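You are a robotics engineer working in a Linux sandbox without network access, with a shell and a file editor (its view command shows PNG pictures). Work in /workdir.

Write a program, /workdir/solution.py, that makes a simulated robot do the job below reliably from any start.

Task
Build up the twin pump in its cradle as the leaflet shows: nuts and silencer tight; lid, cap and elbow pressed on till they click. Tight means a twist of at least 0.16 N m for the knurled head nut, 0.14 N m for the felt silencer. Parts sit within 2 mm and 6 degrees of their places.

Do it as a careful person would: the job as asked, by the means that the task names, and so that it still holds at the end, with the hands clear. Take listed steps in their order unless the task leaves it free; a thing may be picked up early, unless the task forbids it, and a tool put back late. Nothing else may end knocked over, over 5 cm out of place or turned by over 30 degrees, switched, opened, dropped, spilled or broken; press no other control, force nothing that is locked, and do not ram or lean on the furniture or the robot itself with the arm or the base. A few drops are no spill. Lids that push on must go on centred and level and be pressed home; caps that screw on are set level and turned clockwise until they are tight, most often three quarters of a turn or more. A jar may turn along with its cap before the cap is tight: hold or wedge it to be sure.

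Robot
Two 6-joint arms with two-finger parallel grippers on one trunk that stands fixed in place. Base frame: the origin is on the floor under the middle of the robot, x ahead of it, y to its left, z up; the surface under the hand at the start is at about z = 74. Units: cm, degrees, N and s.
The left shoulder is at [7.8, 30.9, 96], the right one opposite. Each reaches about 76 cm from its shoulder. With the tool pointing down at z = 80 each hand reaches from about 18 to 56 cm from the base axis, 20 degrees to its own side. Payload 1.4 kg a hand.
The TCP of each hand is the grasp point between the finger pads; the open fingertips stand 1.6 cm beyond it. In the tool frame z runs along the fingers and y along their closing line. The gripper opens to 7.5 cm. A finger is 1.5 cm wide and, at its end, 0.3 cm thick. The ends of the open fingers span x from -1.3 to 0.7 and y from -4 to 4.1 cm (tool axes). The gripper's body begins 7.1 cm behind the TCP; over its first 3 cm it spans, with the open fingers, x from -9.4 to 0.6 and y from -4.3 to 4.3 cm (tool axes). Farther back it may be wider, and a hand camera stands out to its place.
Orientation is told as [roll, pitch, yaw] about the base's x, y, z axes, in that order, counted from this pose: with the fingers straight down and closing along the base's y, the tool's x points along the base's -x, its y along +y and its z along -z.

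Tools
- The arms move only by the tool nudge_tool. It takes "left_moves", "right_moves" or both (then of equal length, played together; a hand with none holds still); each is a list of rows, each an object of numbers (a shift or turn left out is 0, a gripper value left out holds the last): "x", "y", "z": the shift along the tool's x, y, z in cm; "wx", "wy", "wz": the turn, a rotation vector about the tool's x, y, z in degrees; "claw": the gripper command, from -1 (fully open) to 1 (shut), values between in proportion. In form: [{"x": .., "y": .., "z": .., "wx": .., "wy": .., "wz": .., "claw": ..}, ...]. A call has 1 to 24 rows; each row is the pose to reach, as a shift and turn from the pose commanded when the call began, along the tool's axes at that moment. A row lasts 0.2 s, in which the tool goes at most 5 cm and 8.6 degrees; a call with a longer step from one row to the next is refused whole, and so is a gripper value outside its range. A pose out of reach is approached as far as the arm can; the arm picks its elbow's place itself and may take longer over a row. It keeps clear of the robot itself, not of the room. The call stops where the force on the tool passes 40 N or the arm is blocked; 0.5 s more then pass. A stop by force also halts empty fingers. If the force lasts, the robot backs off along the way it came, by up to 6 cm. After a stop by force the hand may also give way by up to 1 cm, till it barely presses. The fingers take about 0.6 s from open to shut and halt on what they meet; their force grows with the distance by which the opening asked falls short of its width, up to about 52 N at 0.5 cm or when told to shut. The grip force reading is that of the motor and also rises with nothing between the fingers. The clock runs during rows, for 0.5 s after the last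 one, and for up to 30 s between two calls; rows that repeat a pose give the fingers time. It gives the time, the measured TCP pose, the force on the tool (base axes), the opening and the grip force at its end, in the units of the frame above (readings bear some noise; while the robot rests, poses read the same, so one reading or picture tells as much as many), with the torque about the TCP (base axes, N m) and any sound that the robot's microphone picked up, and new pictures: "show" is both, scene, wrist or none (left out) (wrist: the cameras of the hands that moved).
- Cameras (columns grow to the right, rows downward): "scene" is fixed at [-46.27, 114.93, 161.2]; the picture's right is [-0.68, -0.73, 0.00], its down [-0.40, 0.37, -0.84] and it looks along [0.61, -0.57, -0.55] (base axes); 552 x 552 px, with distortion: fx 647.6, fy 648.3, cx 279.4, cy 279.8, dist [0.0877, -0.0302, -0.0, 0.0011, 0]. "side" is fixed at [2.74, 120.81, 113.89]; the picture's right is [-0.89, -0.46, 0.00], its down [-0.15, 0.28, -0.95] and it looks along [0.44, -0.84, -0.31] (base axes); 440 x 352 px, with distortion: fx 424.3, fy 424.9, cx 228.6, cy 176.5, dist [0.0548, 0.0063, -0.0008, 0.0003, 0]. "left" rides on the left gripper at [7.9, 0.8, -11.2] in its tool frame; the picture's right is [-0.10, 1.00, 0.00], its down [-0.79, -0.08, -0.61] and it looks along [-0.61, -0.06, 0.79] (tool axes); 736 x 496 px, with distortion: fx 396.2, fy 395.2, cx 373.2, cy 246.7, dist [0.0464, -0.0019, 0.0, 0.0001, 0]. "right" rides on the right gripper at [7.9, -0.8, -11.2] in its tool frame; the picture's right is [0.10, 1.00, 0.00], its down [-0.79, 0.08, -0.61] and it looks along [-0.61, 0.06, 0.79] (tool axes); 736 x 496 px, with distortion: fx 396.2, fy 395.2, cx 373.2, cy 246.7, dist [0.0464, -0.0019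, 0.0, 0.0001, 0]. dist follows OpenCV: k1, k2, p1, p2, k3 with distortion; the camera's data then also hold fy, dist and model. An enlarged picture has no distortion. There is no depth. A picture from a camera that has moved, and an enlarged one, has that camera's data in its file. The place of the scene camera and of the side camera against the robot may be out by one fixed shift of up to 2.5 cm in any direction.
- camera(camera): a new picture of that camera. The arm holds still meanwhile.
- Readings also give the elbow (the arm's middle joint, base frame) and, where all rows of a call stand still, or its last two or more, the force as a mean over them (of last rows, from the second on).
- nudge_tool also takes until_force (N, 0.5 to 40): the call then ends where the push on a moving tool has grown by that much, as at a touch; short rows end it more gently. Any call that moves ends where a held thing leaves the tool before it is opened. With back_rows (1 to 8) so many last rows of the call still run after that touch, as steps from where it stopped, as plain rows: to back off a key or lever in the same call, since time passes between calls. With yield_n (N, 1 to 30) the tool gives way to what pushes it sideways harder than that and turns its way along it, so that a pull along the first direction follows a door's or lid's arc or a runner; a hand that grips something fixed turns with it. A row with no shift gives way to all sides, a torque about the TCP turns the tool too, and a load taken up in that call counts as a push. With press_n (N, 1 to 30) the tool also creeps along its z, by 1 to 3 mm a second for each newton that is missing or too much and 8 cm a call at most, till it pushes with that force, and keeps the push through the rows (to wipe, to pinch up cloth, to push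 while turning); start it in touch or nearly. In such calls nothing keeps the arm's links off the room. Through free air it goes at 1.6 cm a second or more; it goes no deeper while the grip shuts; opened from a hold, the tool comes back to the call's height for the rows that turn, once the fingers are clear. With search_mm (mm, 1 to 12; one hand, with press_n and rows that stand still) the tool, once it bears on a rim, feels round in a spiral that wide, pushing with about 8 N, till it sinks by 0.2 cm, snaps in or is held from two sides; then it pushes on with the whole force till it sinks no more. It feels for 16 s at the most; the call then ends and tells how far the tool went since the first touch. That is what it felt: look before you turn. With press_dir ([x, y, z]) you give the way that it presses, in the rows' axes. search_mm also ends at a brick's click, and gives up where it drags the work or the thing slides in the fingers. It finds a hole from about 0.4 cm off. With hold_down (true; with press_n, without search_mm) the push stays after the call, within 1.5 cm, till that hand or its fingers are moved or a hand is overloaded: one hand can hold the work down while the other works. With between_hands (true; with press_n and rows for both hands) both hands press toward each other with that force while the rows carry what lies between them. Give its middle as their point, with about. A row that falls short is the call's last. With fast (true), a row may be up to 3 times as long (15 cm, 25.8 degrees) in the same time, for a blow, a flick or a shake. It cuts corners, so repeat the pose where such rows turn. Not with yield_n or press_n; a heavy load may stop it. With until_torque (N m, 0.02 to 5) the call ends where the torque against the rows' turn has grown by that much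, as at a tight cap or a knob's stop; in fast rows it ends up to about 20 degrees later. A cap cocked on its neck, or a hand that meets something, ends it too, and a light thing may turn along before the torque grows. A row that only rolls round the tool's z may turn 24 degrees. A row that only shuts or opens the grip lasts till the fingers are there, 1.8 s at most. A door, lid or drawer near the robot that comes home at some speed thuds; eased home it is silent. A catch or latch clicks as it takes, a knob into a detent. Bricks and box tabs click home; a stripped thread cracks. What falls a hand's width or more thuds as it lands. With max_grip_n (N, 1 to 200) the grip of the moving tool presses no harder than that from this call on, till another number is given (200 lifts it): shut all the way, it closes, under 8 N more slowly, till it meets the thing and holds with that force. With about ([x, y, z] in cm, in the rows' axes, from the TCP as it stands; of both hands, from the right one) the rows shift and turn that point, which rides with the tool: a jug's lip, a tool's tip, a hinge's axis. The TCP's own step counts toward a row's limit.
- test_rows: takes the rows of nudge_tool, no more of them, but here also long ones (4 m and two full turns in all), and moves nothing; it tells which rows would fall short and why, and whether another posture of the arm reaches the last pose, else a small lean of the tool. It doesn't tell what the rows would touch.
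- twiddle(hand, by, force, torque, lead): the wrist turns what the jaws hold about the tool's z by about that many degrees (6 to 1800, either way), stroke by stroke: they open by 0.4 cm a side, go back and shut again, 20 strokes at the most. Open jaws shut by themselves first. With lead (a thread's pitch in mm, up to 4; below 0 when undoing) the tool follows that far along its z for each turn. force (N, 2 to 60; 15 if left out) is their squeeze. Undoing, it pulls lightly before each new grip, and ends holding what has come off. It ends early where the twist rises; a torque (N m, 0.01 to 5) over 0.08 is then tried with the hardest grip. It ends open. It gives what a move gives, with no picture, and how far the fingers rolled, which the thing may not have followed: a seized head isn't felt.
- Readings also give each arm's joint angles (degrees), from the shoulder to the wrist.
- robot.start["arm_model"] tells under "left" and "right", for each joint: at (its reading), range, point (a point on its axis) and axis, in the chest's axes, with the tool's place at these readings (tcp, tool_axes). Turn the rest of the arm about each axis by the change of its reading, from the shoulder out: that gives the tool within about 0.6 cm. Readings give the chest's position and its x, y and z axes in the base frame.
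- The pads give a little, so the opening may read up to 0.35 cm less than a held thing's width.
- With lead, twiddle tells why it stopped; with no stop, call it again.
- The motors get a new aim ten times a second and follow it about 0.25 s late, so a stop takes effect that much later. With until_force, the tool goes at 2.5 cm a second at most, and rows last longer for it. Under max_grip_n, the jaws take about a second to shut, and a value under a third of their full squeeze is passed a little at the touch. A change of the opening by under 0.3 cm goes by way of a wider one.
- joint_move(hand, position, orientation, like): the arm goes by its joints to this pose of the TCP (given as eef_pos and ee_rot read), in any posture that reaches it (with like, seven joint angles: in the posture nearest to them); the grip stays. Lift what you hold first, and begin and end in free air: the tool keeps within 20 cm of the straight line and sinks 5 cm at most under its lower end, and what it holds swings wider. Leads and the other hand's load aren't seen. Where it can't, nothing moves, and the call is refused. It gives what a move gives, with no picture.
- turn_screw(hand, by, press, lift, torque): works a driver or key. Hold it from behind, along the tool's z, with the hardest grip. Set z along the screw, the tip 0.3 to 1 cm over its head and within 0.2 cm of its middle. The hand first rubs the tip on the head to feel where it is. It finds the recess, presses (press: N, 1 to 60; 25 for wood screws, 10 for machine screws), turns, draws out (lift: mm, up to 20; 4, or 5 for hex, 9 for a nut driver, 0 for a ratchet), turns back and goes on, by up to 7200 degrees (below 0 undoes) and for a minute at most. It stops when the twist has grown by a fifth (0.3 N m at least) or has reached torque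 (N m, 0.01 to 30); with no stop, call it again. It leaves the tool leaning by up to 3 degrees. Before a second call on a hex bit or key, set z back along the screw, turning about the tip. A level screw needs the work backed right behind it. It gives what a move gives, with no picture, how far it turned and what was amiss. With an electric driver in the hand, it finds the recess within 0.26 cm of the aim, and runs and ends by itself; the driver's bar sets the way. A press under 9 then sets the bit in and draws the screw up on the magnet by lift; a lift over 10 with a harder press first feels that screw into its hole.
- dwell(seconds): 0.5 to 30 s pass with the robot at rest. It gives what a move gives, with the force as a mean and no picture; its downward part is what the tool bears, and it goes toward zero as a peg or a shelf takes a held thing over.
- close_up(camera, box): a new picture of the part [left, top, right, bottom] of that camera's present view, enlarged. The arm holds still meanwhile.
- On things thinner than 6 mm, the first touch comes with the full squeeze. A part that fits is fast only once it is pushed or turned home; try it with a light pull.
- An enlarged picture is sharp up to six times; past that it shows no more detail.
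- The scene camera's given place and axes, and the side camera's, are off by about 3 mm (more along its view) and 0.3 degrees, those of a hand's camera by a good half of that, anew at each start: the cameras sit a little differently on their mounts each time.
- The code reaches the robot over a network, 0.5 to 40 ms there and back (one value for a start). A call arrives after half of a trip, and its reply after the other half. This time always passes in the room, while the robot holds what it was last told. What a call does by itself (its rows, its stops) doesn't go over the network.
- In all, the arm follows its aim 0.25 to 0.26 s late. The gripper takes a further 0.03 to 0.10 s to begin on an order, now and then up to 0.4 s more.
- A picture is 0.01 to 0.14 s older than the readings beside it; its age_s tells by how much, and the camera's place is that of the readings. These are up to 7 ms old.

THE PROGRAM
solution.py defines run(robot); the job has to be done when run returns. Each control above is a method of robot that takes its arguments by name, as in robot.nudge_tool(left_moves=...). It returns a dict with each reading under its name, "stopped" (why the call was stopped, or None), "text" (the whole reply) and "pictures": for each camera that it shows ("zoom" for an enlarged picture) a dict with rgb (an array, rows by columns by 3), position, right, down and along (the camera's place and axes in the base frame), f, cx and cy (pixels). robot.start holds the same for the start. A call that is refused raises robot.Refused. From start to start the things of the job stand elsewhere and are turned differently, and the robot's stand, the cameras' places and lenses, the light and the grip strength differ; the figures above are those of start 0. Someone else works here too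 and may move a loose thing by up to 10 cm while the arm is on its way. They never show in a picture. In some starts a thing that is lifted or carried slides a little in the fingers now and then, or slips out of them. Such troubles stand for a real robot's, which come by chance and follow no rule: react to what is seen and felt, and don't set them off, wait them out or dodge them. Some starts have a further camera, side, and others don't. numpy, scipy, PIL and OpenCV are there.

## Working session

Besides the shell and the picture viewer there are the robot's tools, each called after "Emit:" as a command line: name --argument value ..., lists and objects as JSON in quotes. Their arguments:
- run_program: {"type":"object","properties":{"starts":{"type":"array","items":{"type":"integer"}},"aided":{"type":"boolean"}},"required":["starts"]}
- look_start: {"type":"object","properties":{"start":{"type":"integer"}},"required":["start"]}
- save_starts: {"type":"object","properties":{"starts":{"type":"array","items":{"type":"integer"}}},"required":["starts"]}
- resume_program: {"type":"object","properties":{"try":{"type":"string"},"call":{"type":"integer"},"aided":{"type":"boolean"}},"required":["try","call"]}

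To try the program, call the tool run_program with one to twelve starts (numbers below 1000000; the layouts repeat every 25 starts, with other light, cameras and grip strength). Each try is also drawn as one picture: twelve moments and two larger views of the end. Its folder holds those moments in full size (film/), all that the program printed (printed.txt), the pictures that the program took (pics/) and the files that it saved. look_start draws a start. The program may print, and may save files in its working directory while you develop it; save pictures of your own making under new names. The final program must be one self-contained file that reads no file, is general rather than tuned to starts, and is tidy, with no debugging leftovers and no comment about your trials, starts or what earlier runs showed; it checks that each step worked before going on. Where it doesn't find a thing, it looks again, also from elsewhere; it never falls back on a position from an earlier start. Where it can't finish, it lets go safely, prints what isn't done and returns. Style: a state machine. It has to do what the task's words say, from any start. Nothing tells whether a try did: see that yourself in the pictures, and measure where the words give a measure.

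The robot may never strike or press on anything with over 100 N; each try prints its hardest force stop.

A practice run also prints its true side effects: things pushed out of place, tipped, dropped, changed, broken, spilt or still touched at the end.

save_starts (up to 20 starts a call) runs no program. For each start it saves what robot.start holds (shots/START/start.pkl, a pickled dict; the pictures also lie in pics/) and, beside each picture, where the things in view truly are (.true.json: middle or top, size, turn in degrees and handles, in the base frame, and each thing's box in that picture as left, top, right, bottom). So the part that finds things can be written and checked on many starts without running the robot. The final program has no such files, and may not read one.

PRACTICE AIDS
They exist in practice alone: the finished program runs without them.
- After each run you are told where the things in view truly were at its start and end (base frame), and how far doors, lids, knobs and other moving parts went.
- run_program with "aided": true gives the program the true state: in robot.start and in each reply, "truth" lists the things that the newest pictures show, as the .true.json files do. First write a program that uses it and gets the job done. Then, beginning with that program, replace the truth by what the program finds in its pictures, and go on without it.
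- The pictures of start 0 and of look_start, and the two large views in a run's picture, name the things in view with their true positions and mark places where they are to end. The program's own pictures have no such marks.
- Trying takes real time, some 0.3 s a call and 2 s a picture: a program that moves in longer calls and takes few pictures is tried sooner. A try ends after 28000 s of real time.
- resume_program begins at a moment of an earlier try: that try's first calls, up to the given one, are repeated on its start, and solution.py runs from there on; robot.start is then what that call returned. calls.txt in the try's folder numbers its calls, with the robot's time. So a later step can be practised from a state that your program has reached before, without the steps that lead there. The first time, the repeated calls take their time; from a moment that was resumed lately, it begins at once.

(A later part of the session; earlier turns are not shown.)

```bash
cd /workdir && cat src/c_parts.py src/c_parts_kinds.py
```

```text
# ---------------------------------------------------------------- the hand, the pump and its parts

def camera_mount(side):
    """The hand camera's pose in the tool frame, as built."""
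    mirror = 1 if side == "left" else -1
    axes = [[-0.0985 * mirror, 0.9951, 0], [-0.7874, -0.078 * mirror, -0.6116], [-0.6085, -0.0608 * mirror, 0.7912]]
    return pose([7.9, 0.8 * mirror, -11.25], Rotation.from_matrix(np.transpose(axes)).as_matrix())


def hand_balls(side, width):
    """Centres and radii of balls that fill the hand, in the tool frame. The fingers' ends come first."""
    balls = []
    for z, back, thick in ((1.3, -0.8, 0.32), (0.7, -1.3, 0.42), (0.0, -1.8, 0.53), (-0.8, -2.4, 0.65),
                           (-1.7, -3.1, 0.9), (-2.7, -3.9, 1.3), (-3.9, -4.9, 1.8), (-5.4, -7.8, 2.4)):
        radius = thick / 2
        for x in np.linspace(0.65 - radius, back + radius, int((0.65 - back - thick) / max(radius, 0.45)) + 2):
            balls += [(x, sign * (width / 2 + radius), z, radius + 0.02 * (1.3 - z)) for sign in (-1, 1)]
    reach = max(4.4, width / 2 + 2.6) - 1.1
    balls += [(x, y, -7.9, 1.6) for x in np.linspace(-8.3, 0.1, 5) for y in np.linspace(-reach, reach, 5)]
    balls += [(x, y, -6.4, 1.0) for x in (-9.1, -7.9) for y in np.array([-1, -0.6, 0.6, 1]) * reach]
    balls += [(-4.4, 0, z, 3.5) for z in (-11, -14, -17, -20)] + [(-8.2, 0, -10.5, 2.2)]
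    camera = camera_mount(side) @ [0, 0, -1.2, 1]
    balls += [(*np.interp(k, [0, 7], [0, 1]) * (camera[:3] - [-1, 0, -13]) + [-1, 0, -13], 1.0) for k in range(7)]
    balls.append((*camera[:3], 1.75))
    balls = np.array(balls)
    return balls[:, :3], balls[:, 3]


def hand_cover(width):
    """The solids of the hand that stand in its camera's view, in the tool frame."""
    shape = Shape()
    finger = np.array([(0.6, 0, 1.55), (-0.8, 0, 1.4), (0.6, 0.33, 1.55), (-0.8, 0.33, 1.4), (0.72, 0, -6),
                       (0.72, 2.4, -5.4), (-4.8, 0, -3.8), (-7.8, 0, -5.6), (-7.8, 2.4, -5.6)]) + [0, width / 2, 0]
    shape.solid(finger[:7].tolist() + [(-4.8, width / 2 + 2.0, -5.6)]).solid(finger[4:])
    shape.solid((finger[:7] * [1, -1, 1]).tolist() + [(-4.8, -width / 2 - 2.0, -5.6)]).solid(finger[4:] * [1, -1, 1])
    return shape.prism(outline(10.6, 11 + 0.4 * width, 0, (-4.1, 0)), -10, -6.4)


def finger_shape(side, width):
    """The edges of the fingers and their carriages, in the tool frame."""
    mirror, half = 1 if side == "left" else -1, width / 2
    shape = Shape()
    for sign in (-1, 1):
        back = (-4.743, 0.096, -3.788) if sign < 0 and half > 3 else (-3.553, 0.064, -2.256)
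        for corners in ([(0.587, 0.296, 1.379), (0.649, 0.722, -1.274)], [(0.649, 0.722, -1.274), (0.719, 2.325, -5.353)],
                        [(0.437, -0.012, 1.479), (-0.777, -0.012, 1.32)], [(-0.777, -0.012, 1.32), back],
                        [(0.587, 0.03, 1.479), (0.587, 0.15, 1.479)], [(0.587, 0.15, 1.479), (0.587, 0.27, 1.479)]):
            shape.line((np.array(corners) + [0, half, 0]) * [1, sign * mirror, 1])
    shape.line([(1.145, mirror * (-half - 0.4), -6.574), (1.145, mirror * (-half - 2.0), -6.574)])
    return shape.line([(1.119, mirror * max(half - 3.1, 0.5 - half), -6.756), (1.119, mirror * (half - 0.6), -6.756)])


def leaflet_shape():
    corners = [(0, -21, 1.0), (0, 21, 1.0), (14.9, 21, 27.0), (14.9, -21, 27.0)]
    shape = Shape(0.8)
    for k in range(4):
        shape.line([corners[k - 1], corners[k]])
    return shape.solid(corners + [(x, y, 0) for x in (0, 22) for y in (-21, 21)])



PLAN = outline(8.8, 5.6, 1.02)
BANKS, STUDS = (6.0, -6.0), (3.4, -3.4)


def pump_shape():
    """The bare pump in its cradle. The origin is at the height BED; the capacitor's cup lies toward +x."""
    shape = Shape(0.3).prism(outline(12.4, 22), -0.3, 0.77).loop(outline(12.4, 22), 0.77)
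    shape.solid([(x, y, z) for x, z in circle(4.3, (0, 5.6), 16) for y in (-9.6, 9.6)])
    for y in BANKS:
        shape.prism(PLAN + [0, y], 10.1, 10.7).loop(PLAN + [0, y], 10.7).ring(1.87, 10.7, (0, y))
        shape.prism(circle(2.18, (0, y), 20), 12.3, 13.0)
        shape.ring(2.184, 12.99, (0, y)).ring(1.93, 13.25, (0, y)).ring(0.387, 13.615, (0, y))
        for x in STUDS:
            shape.column(0.294, 11.0, 17.9, (x, y)).prism(circle(0.16, (x, y), 8), 17.9, 18.3).ring(0.164, 18.32, (x, y))
            shape.ring(0.462, 0.98, (np.sign(x) * 5.2, np.sign(y) * 10.0))
            shape.loop(outline(2.6, 2.58, 0, (np.sign(x) * 4.13, y)), 1.7)
    shape.post(1.822, (6, 0, 7.4), (6, 0, 10.06)).prism(circle(1.82, (6, 0), 20), 7.2, 9.85)
    shape.ring(1.822, 10.06, (6, 0)).ring(1.57, 9.85, (6, 0))
    shape.prism(outline(3.4, 4.0, 0, (-4.5, 0)), 7.0, 9.5).prism(outline(2.87, 3.43, 0, (-4.5, 0)), 9.0, 10.09)
    shape.loop(outline(2.87, 3.43, 0, (-4.5, 0)), 10.09).loop(outline(1.034, 2.416, 0, (-4.5, 0)), 10.37)
    for y in (-0.8, 0, 0.8):
        shape.ring(0.223, 10.51, (-4.5, y))
    return shape


def capacitor_shape():
    shape = Shape(0.2).column(1.5, 0, 6.35).ring(1.5, 0.05).ring(1.41, 6.35).ring(1.2, 6.39)
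    return shape.ring(1.51, 2.92).ring(1.51, 4.3)


def lid_shape():
    top = outline(3.4, 4.0, 0.15)
    return Shape(0.2, 7.0).prism(top, 0, 1.08).loop(top, 1.08).loop(outline(3.4, 4.0, 0.4), 0)


def cap_shape():
    return Shape(0.15).column(1.775, 0, 1.88).ring(1.775, 0).ring(1.76, 1.88)


def sleeve_shape():
    return Shape(0.25).column(2.5, 0, 3.2).ring(2.5, 0).ring(2.47, 3.2).ring(2.35, 3.2)


def plate_shape():
    shape = Shape(0.25).block(PLAN, 0, 0.98)
    for sign in (-1, 1):
        shape.ring(0.33, 0.98, (3.4 * sign, 0)).ring(0.33, 0.98, (0, 1.1 * sign))
        shape.post(0.19, (sign, 0, 1.1), (sign, 0, 1.45))
    return shape


def reed_shape():
    shape = Shape(0.15).block(outline(3.41, 1.2, 0.31), 0, 0.77).loop(outline(0.8, 2.81, 0.39), 0.19)
    return shape.prism(outline(0.9, 2.9, 0.4, corners=3), 0, 0.15).ring(0.25, 0.77, (1, 0)).ring(0.25, 0.77, (-1, 0))


def gasket_shape():
    shape = Shape(0.25).loop(PLAN, 0).loop(PLAN, 0.29).loop(outline(4.76, 3.57, 0.4), 0.29)
    for sign in (-1, 1):
        shape.prism(PLAN[PLAN[:, 0] * sign > 0].tolist() + [(2.38 * sign, 2.8), (2.38 * sign, -2.8)], 0, 0.29)
        shape.prism(outline(6, 1.0, 0, (0, 2.3 * sign)), 0, 0.29).ring(0.36, 0.29, (3.4 * sign, 0))
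    return shape


def head_shape():
    """A cylinder head; its brass port lies toward -y."""
    shape = Shape(0.25).block(PLAN, 0, 2.19).ring(0.333, 2.19, (3.4, 0)).ring(0.333, 2.19, (-3.4, 0))
    return shape.ring(0.78, 2.2, (0, -1.6)).ring(0.76, 2.2, (0, 1.2))


def nut_shape():
    shape = Shape(0.12).column(1.04, 0.42, 1.4).ring(1.04, 0.42).ring(1.02, 1.4).ring(0.322, 1.4)
    return shape.prism(circle(0.75, corners=10), 0, 0.42)


def elbow_shape():
    """The push-in elbow; its collar points toward -y."""
    def hoop(radius, y, corners=48):
        return np.insert(circle(radius, (0, 2.02), corners), 1, y, axis=1)
    shape = Shape(0.12).block(outline(1.556, 1.556, 0.21), 0.73, 2.73).column(0.49, 0, 0.73)
    for x, y in outline(1.45, 1.45):
        shape.line([(x, y, 0.85), (x, y, 2.6)])
    shape.post(0.67, (0, -0.78, 2.02), (0, -1.86, 2.02)).post(0.74, (0, -1.86, 2.02), (0, -2.12, 2.02))
    shape.line(hoop(0.74, -1.86), True).line(hoop(0.74, -2.12), True).line(hoop(0.39, -2.12), True)
    return shape.solid(np.r_[hoop(0.74, -1.86, 16), hoop(0.74, -2.12, 16)]).solid(
        np.r_[hoop(0.67, -0.6, 16), hoop(0.67, -1.86, 16)])


def silencer_shape():
    shape = Shape(0.15).column(1.6, 2.48, 5.2).column(0.81, 0.7, 2.38).column(0.49, 0, 0.7)
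    shape.ring(1.5, 2.38).ring(1.625, 4.99).ring(1.1, 5.6).ring(0.285, 5.6).ring(0.49, 0)
    return shape.solid(np.r_[at_height(circle(1.6, corners=20), 5.2), at_height(circle(1.3, corners=20), 5.6)])


def pipe_shape():
    """The link pipe, which runs along y. The origin is midway between the ends of its legs."""
    shape = Shape(0.2).post(0.465, (0, -3.4, 3.55), (0, 3.4, 3.55))
    shape.solid([(x, y, z) for x, z in circle(0.465, (0, 3.55), 12) for y in (-4.4, 4.4)])
    for sign in (-1, 1):
        shape.column(0.465, 0, 2.55, (0, 4.4 * sign)).ring(0.465, 0, (0, 4.4 * sign))
        bend = [(0, sign * y, z) for y, z in circle(1.0, (3.4, 2.55), 12)[:4]]
        for start, end in zip(bend, bend[1:]):
            shape.post(0.465, start, end)
    return shape


def holder_shape():
    """The bar that holds the pipe, and the pipe's bores in it, on the table."""
    shape = Shape(0.3).block(outline(3.2, 20, 0.2, corners=3), 0, 1.16)
    for y in (-8.4, -4.4, 4.4, 8.4):
        shape.ring(0.555, 1.16, (0, y))
    return shape


def dots(z, *points):
    """Points at one height, each with its mirror images about both axes."""
    return at_height(np.unique([(sx * x, sy * y) for x, y in points for sx in (-1, 1) for sy in (-1, 1)], axis=0), z)


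def hoop(radius, z, centre=(0, 0), count=12):
    return at_height(circle(radius, centre, count), z)


def surroundings(points, height, colour="mat", enough=0.85):
    """The paint group that asks for this colour all round a thing."""
    return colour, enough, at_height(points[:, :2], 0), at_height(points[:, :2], height)


class Kind:
    """One kind of part.

    period: the turn after which it looks the same, 0 if it is round.
    grips: for each closing line, its yaw against the part's y, the part's width along it, its middle,
        and how far above the part's foot the fingertips stay.
    lead: how far above its seat it first meets the pump.
    fastening: what makes it fast, if anything: "click" or "screw".
    rests: the heights over the table at which it may lie.
    rim: the height of the edge behind which a finger can rake it in; None if it would fall over.
    holes: x, y and radius of the holes in its top that take a fingertip's corner.
    """

    LEAN = 0.25

    def __init__(self, name, shape, paint, period, grips, lead, fastening=None, rests=(0.0,), rim=None, holes=()):
        self.name, self.shape, self.paint, self.period = name, shape, paint, period
        self.grips, self.lead, self.fastening, self.rests = grips, lead, fastening, rests
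        self.rim, self.holes = rim, holes
        self.upright, self.fallen = self, []
        corners = np.concatenate([solid.corners for solid in shape.solids])
        self.hull = corners[ConvexHull(corners).vertices]
        self.height = corners[:, 2].max()
        self.radius = np.linalg.norm(corners[:, :2], axis=1).max()
        self.inner = -ConvexHull(corners[:, :2]).equations[:, 2].max()
        low, high = corners.min(0), corners.max(0)
        lattice = np.array(list(itertools.product(*(np.linspace(a, b, int((b - a) / 1.6) + 2) for a, b in zip(low, high)))))
        radial = np.linalg.norm(lattice[:, :2], axis=1, keepdims=True)
        self.berth = shape
        if rim is None and rests == (0.0,):
            self.berth = Shape().solid((self.hull[:, None] + dots(0.3, (0.3, 0), (0, 0.3))).reshape(-1, 3))
        self.bulk = np.c_[lattice[:, :2] * np.minimum(self.radius / np.maximum(radial, 1e-6), 1), lattice[:, 2]]

    def alike(self, where):
        """All poses in which the part lies as it does in this one."""
        return np.array([where @ pose(yaw=yaw) for yaw in np.arange(0, 360, self.period or 15)])

    def extent(self, direction, starts=np.zeros(2)):
        """How far the part's outline lies from these points, in a level direction of its own frame."""
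        planes = ConvexHull(self.hull[:, :2]).equations
        planes = planes[planes[:, :2] @ direction[:2] > 0.05]
        return ((-planes[:, 2] - starts @ planes[:, :2].T) / (planes[:, :2] @ direction[:2])).min(-1)

    def grasps(self, tilts):
        """The ways to hold the part with the tool leaning by these angles about its closing line."""
        found = []
        for (yaw, width, middle, floor), tilt in itertools.product(self.grips, tilts):
            for way in (0, 180) if self.period == 360 else (0,):
                rotation = leaning(yaw + way, tilt)
                nip = rotation @ [0.55 * np.clip(tilt / 25, -1, 1), 0, 1.5]
                tool = pose([-nip[0], middle - nip[1], floor - lowest_tip(pose(rotation=rotation))], rotation)
                found.append(Grasp(inverse(tool), width, tilt, self.height - floor))
        return found


class Fallen(Kind):
    """A kind of part that lies with its own direction `down` toward the table.

    `lie` is its pose in the frame in which it lies. That frame has its origin under the part's point `middle`, where
    the fingers shut on it along its direction `closing`, reaching `reach` past that point.
    """

    LEAN = 2.0

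    def __init__(self, kind, colours, down, middle, closing, width, reach):
        up = -unit(np.array(down, float))
        ahead = unit(np.cross(closing, up))
        lie = pose(rotation=np.array([ahead, np.cross(up, ahead), up])) @ pose(-np.array(middle))
        height = -carry(lie, kind.hull)[:, 2].min()
        self.lie = shifted(lie, height * UP)
        self.squared = swung(height * UP, [-np.degrees(np.arcsin(up @ closing)), 0, 0])
        shape = Shape(kind.shape.spacing).add(kind.shape, self.lie)
        super().__init__(kind.name, shape, None, 360, [(0, width, 0, height - reach)], kind.lead)
        around = np.array([way * (self.extent(way) + 0.7) for way in map(level_dir, range(0, 360, 30))])
        self.paint = Paint(*((name, enough, *carry(self.lie, np.array(sets))) for name, enough, *sets in colours),
                           surroundings(around, self.height, enough=0.7))
        self.upright = kind

    def grasps(self, tilts):
        return [Grasp(grasp.hold @ self.squared, grasp.width, grasp.tilt, grasp.depth) for grasp in super().grasps(tilts)]

    def righted(self, grasp):
        """The same grasp, as one of the upright part."""
        hold = grasp.hold @ self.lie
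        tilt = np.degrees(np.arctan2(-hold[0, 2], -hold[2, 2]))
        return Grasp(hold, grasp.width, round(tilt), self.upright.height - lowest_tip(inverse(hold)))


def lowest_tip(tools, width=0.0):
    """The height of the lowest corner of the fingers' ends."""
    corners = np.array([(x, y * (width / 2 + 0.3), z, 1) for x, z in ((0.6, 1.5), (-0.8, 1.35)) for y in (-1, 1)])
    return (tools[..., 2, :] @ corners.T).min(-1)


def finger_ends(width):
    """Points along the edges of the fingers' ends, in the tool frame."""
    loops = [np.array([(0.63, 0.6 * outer, -0.4), (0.6, 0.3 * outer, 1.5), (0.6, 0, 1.5), (0.6, 0.3 * outer, 1.5),
                       (-0.8, 0.3 * outer, 1.35), (-2.1, 0.6 * outer, -0.4)]) for outer in (0, 1)]
    points = np.concatenate([np.linspace(a, b, int(norm(b - a) / 0.07) + 1) for loop in loops for a, b in zip(loop, loop[1:])])
    return np.r_[points + [0, width / 2, 0], points * [1, -1, 1] - [0, width / 2, 0]]


class Grasp:
    """A way to hold a part: `hold` is the part's pose in the tool frame, `depth` how far the fingers reach down it.

    With `sway`, the tool comes at the part leaning toward one finger, and the part squares up as the fingers shut.
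    """

    def __init__(self, hold, width, tilt, depth, play=1.5, sway=0.0):
        self.hold, self.width, self.tilt, self.depth, self.sway = hold, width, tilt, depth, sway
        self.wide, self.loose = min(width + play, 7.5), width + 0.6
        self.aside = swung(np.array([0, 0, 1.3]), [sway, 0, 0])

    def plain(self):
        return Grasp(self.hold, self.width, self.tilt, self.depth)

    def squeezed(self):
        """Variants of the grasp for tight places."""
        sways = (0,) if self.width > 3.6 else (0, -8, 8) if self.depth < 1.5 else (0, -7, 7, -14, 14)
        return [Grasp(self.hold, self.width, self.tilt, self.depth, 0.9 + 0.04 * abs(sway), sway) for sway in sways]

    def tool(self, where):
        """The tool's pose at the part, with the fingertips no lower than the table lets them be."""
        tools = pose(UP * np.radians(abs(self.sway)) * (self.wide / 2 - 0.4)) @ where @ inverse(self.hold) @ self.aside
        tools[..., 2, 3] += np.maximum(TABLE - 0.1 - lowest_tip(tools, self.width), 0)
        return tools


class Part:
    """A part that has been seen.

    `clarity` tells how plainly it showed, `rank` how exact its pose is, and `belief` how often it showed, less the
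    times that it failed to.
    """

    SURE = 4

    def __init__(self, kind, where, rest=0.0):
        self.kind, self.pose, self.rest = kind, where, rest
        self.clarity, self.rank, self.belief = 0.0, 0.0, 1

    def clashes(self, other):
        least = max(self.kind.inner + other.kind.inner, self.kind.radius * (self.kind is other.kind), 2.3)
        return norm((self.place - other.place)[:2]) < least

    def outweighs(self, other):
        """Tells whether this is likelier than another part at its place. Kinds with more marks have the edge."""
        edge = 0.12 * np.sign(KINDS.index(other.kind.upright) - KINDS.index(self.kind.upright))
        return other.belief < 3 and self.clarity + edge > other.clarity

    def confirm(self, sighting):
        """Takes in another sighting of the part. Its pose turns no more than the part's symmetry asks for."""
        self.belief, self.clarity = min(self.belief + 1, self.SURE), max(self.clarity, sighting.clarity)
        if sighting.rank > self.rank:
            turned = wrap(yaw_of(sighting.pose) - yaw_of(self.pose))
            self.kind, self.rest, self.rank = sighting.kind, sighting.rest, sighting.rank
            self.pose = sighting.pose @ pose(yaw=wrap(turned, self.kind.period or 1e-6) - turned)

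    @property
    def place(self):
        return self.pose[:3, 3]

    @property
    def level(self):
        """Its pose, set flat on what it rests on."""
        return pose([*self.place[:2], TABLE + self.rest], yaw=yaw_of(self.pose))

    @property
    def fixture(self):
        """The holder or the stand that it rests on, if any."""
        return {PIPE: HOLDER, GASKET: STAND}.get(self.kind) if self.rest else None

    def body(self):
        """Its solids together with those of its fixture."""
        return Shape().add(self.kind.shape).add(self.fixture or Shape(), pose(-self.rest * UP))


AROUND_PLAN = dots(0, (5.1, 0), (5.1, 1.6), (3.6, 3.5), (1.8, 3.5), (0, 3.5))
HEAD_FACE = dots(2.2, (2.4, 0), (3.7, 1.9), (2.0, 2.2), (2.5, 1.0))
STUD_HOLES = [(x, 0, 0.33) for x in STUDS]
HEAD_HOLES = [(0, -1.6, 0.5), (0, 1.2, 0.5)] + STUD_HOLES
BRASS_PORT = ("yellow", 0.45, hoop(0.62, 2.15, (0, -1.6), 8), hoop(0.35, 2.1, (0, -1.6), 8), hoop(0.8, 2.2, (0, -1.6), 8))

CAPACITOR = Kind("capacitor", capacitor_shape(),
                 Paint(("dark", 0.75, hoop(0.7, 6.4)), ("not dark", 0.6, hoop(1.3, 6.35), hoop(1.5, 5.5)),
                       surroundings(circle(2.1, corners=12), 6.3)),
                 0, [(0, 3.0, 0, 3.6)], 2.22)
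LID = Kind("lid", lid_shape(),
           Paint(("yellow", 0.9, dots(1.08, (0, 0), (1.2, 1.5), (1.3, 0), (0, 1.6))),
                 surroundings(dots(0, (2.2, 0), (2.2, 1.4), (1.1, 2.5), (0, 2.5)), 1.08, "not yellow")),
           180, [(0, 4.0, 0, 0.45), (90, 3.4, 0, 0.45)], 0.5, "click", rim=1.08)
CAP = Kind("cap", cap_shape(),
           Paint(("plain", 0.85, np.r_[hoop(0.6, 1.9), hoop(1.35, 1.9)]), ("dark", 0.5, hoop(1.35, 1.9)),
                 surroundings(circle(2.4, corners=12), 1.9)),
           0, [(0, 3.55, 0, 0.4)], 1.48, "click", rim=1.88)
SLEEVE = Kind("sleeve", sleeve_shape(),
              Paint(("plain", 0.7, hoop(2.4, 3.2, count=16), hoop(2.35, 2.0, count=16)),
                    surroundings(circle(3.1, corners=16), 3.2)),
              0, [(0, 5.0, 0, 1.0)], 2.6, rim=3.2, holes=[(0, 0, 2.3)])
PLATE = Kind("valve plate", plate_shape(),
             Paint(("light", 0.85, dots(0.98, (2.3, 0), (3.7, 1.9), (2.0, 2.2), (0.7, 2.1))),
                   ("not yellow", 0.95, dots(0.98, (0.6, 1.6), (0, 2.2), (0, 1.0))), surroundings(AROUND_PLAN, 0.98)),
             180, [(0, 5.6, 0, 0.15)], 4.36, rim=0.98, holes=STUD_HOLES)
REED = Kind("reed valve", reed_shape(),
            Paint(("blue", 0.75, dots(0.77, (0, 0), (0.45, 0.2), (1.45, 0.2))),
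                  surroundings(dots(0, (2.3, 0), (1.4, 1.2)), 0.77, "not blue")),
            180, [(90, 3.41, 0, 0.08), (0, 1.2, 0, 0.24)], 0.72, rim=0.77)
GASKET = Kind("gasket", gasket_shape(),
              Paint(("red", 0.85, dots(0.29, (0, 2.3), (1.8, 2.3), (3.4, 1.7), (3.4, 0.9))),
                    ("not red", 0.9, dots(0.29, (1.5, 1.0), (0, 0))), surroundings(AROUND_PLAN, 0.29, "not red")),
              180, [(0, 5.6, 0, -0.4)], 3.42, rests=(1.7, 0.0), rim=0.29)
BLACK_HEAD = Kind("black head", head_shape(),
                  Paint(("dark", 0.85, HEAD_FACE), BRASS_PORT, surroundings(AROUND_PLAN, 2.19)),
                  360, [(0, 5.6, 0, 0.6)], 3.12, rim=2.19, holes=HEAD_HOLES)
SILVER_HEAD = Kind("silver head", head_shape(),
                   Paint(("light", 0.8, HEAD_FACE), BRASS_PORT, surroundings(AROUND_PLAN, 2.19)),
                   360, [(0, 5.6, 0, 0.6)], 3.12, rim=2.19, holes=HEAD_HOLES)
NUT = Kind("nut", nut_shape(),
           Paint(("plain", 0.8, hoop(0.68, 1.4, count=8)), surroundings(circle(1.6, corners=10), 1.4)),
           0, [(0, 2.06, 0, 0.35)], 1.02, "screw", rim=1.4, holes=[(0, 0, 0.32)])
ELBOW = Kind("elbow", elbow_shape(),
             Paint(("brass", 0.7, dots(2.73, (0.4, 0.4), (0, 0))),
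                   ("blue", 0.45, *([(x, y, z) for x, z in circle(0.7, (0, 2.02), 8)[1:4]] for y in (-1.8, -2.0, -2.2))),
                   surroundings(dots(0, (1.4, 0), (1.3, 1.3)), 2.73, "not yellow")),
             360, [(90, 1.556, 0, 1.1), (0, 2.9, -0.67, 1.1)], 0.73, "click")
SILENCER = Kind("silencer", silencer_shape(),
                Paint(("paper", 0.8, hoop(0.7, 5.6, count=8)), ("dark", 0.7, hoop(1.45, 5.4)),
                      surroundings(circle(2.2, corners=12), 5.4, "not dark", 0.55)),
                0, [(0, 3.22, 0, 3.2)], 0.72, "screw")
PIPE = Kind("pipe", pipe_shape(),
            Paint(("copper", 0.75, dots(3.6, (0, 0), (0, 1.2), (0, 2.4), (0, 3.6))),
                  ("not copper", 0.9, dots(3.6, (0, 5.6), (1.1, 0), (1.1, 1.8)))),
            180, [(90, 0.93, 0, 2.3)], 0.86, rests=(0.3,))
KINDS = (GASKET, PIPE, BLACK_HEAD, SILVER_HEAD, PLATE, LID, SILENCER, CAPACITOR, SLEEVE, ELBOW, REED, CAP, NUT)

ELBOW_COLOURS = (("brass", 0.6, np.r_[dots(1.15, (0.4, 0.4)), dots(2.3, (0.4, 0.4))]),
                 ("blue", 0.45, *([(x, y, z)] for x, z in circle(0.65, (0, 2.02), 8) for y in (-1.85, -2.1))),
                 ("not yellow", 0.5, [(0, -1.4, 2.02), (0, -1.8, 2.02), (0, 0, 0.2)]))
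ELBOW.fallen = [Fallen(ELBOW, ELBOW_COLOURS, *way) for side in (-1, 1) for way in (
    ((side, 0, 0), (0, -0.67, 2.02), (0, 1, 0), 2.9, 0.68), ((0.29 * side, -0.62, -0.73), (0, 0, 1.8), (1, 0, 0), 1.556, 0.55))]
ELBOW.fallen.append(Fallen(ELBOW, ELBOW_COLOURS, (0, 1, 0), (0, 0, 1.8), (1, 0, 0), 1.556, 0.45))
SILENCER.fallen = [Fallen(SILENCER, [("plain", 0.75, np.r_[hoop(1.0, 3.1, count=6), hoop(1.0, 4.6, count=6)]),
                                     ("dark", 0.55, np.r_[hoop(1.3, 3.1, count=6), hoop(1.3, 4.6, count=6)]),
                                     ("plain", 0.7, np.r_[hoop(0.4, 1.0, count=4), dots(0.3, (0, 0))])],
                          (1, 0, 0), (0, 0, 3.8), (0, 1, 0), 3.22, 0.9)]
CAPACITOR.fallen = [Fallen(CAPACITOR, [("not mat", 0.9, np.concatenate([hoop(1.0, z, count=6) for z in (0.6, 3.2, 5.8)]))],
                           (1, 0, 0), (0, 0, 4.3), (0, 1, 0), 3.0, 0.9)]
NUT.fallen = [Fallen(NUT, [("plain", 0.8, np.r_[hoop(0.7, 0.9, count=8), dots(0.2, (0.3, 0.3))])],
                     (1, 0, 0), (0, 0, 0.9), (0, 1, 0), 2.06, 0.6)]

CRADLE_PAINT = Paint(("copper", 0.4, dots(0.77, (5.8, 0), (5.8, 3), (5.8, 8.5), (4, 10.5), (1.5, 10.5))),
                     ("not mat", 0.9, dots(10.7, (0, 6), (3, 4.5), (3, 7.5), (0, 0))),
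                     ("not copper", 0.95, dots(0, (7.5, 0), (7.5, 5), (7.5, 10), (0, 12.3), (4, 12.3))))
STAND_PAINT = Paint(("not mat", 0.7, AROUND_PLAN - UP))
LEAFLET_RIM = np.array([(0, y, 1.0) for y in range(-20, 21, 4)] + [(14.9, y, 27.0) for y in range(-20, 21, 4)]
                       + [(14.9 * k / 8, y, 1 + 26 * k / 8) for k in range(1, 8) for y in (-21, 21)])
TRUNK = Shape().prism(outline(24.5, 87, 0, (4.2, 0)), 79.3, 86.2)
LEAFLET, HOLDER = leaflet_shape(), holder_shape()
STAND = Shape().prism(outline(12.4, 9.4), 0, 0.7).prism(outline(1.2, 3.6, 0, (2.8, 0)), 0, 1.65).prism(
    outline(1.2, 3.6, 0, (-2.8, 0)), 0, 1.65)
```

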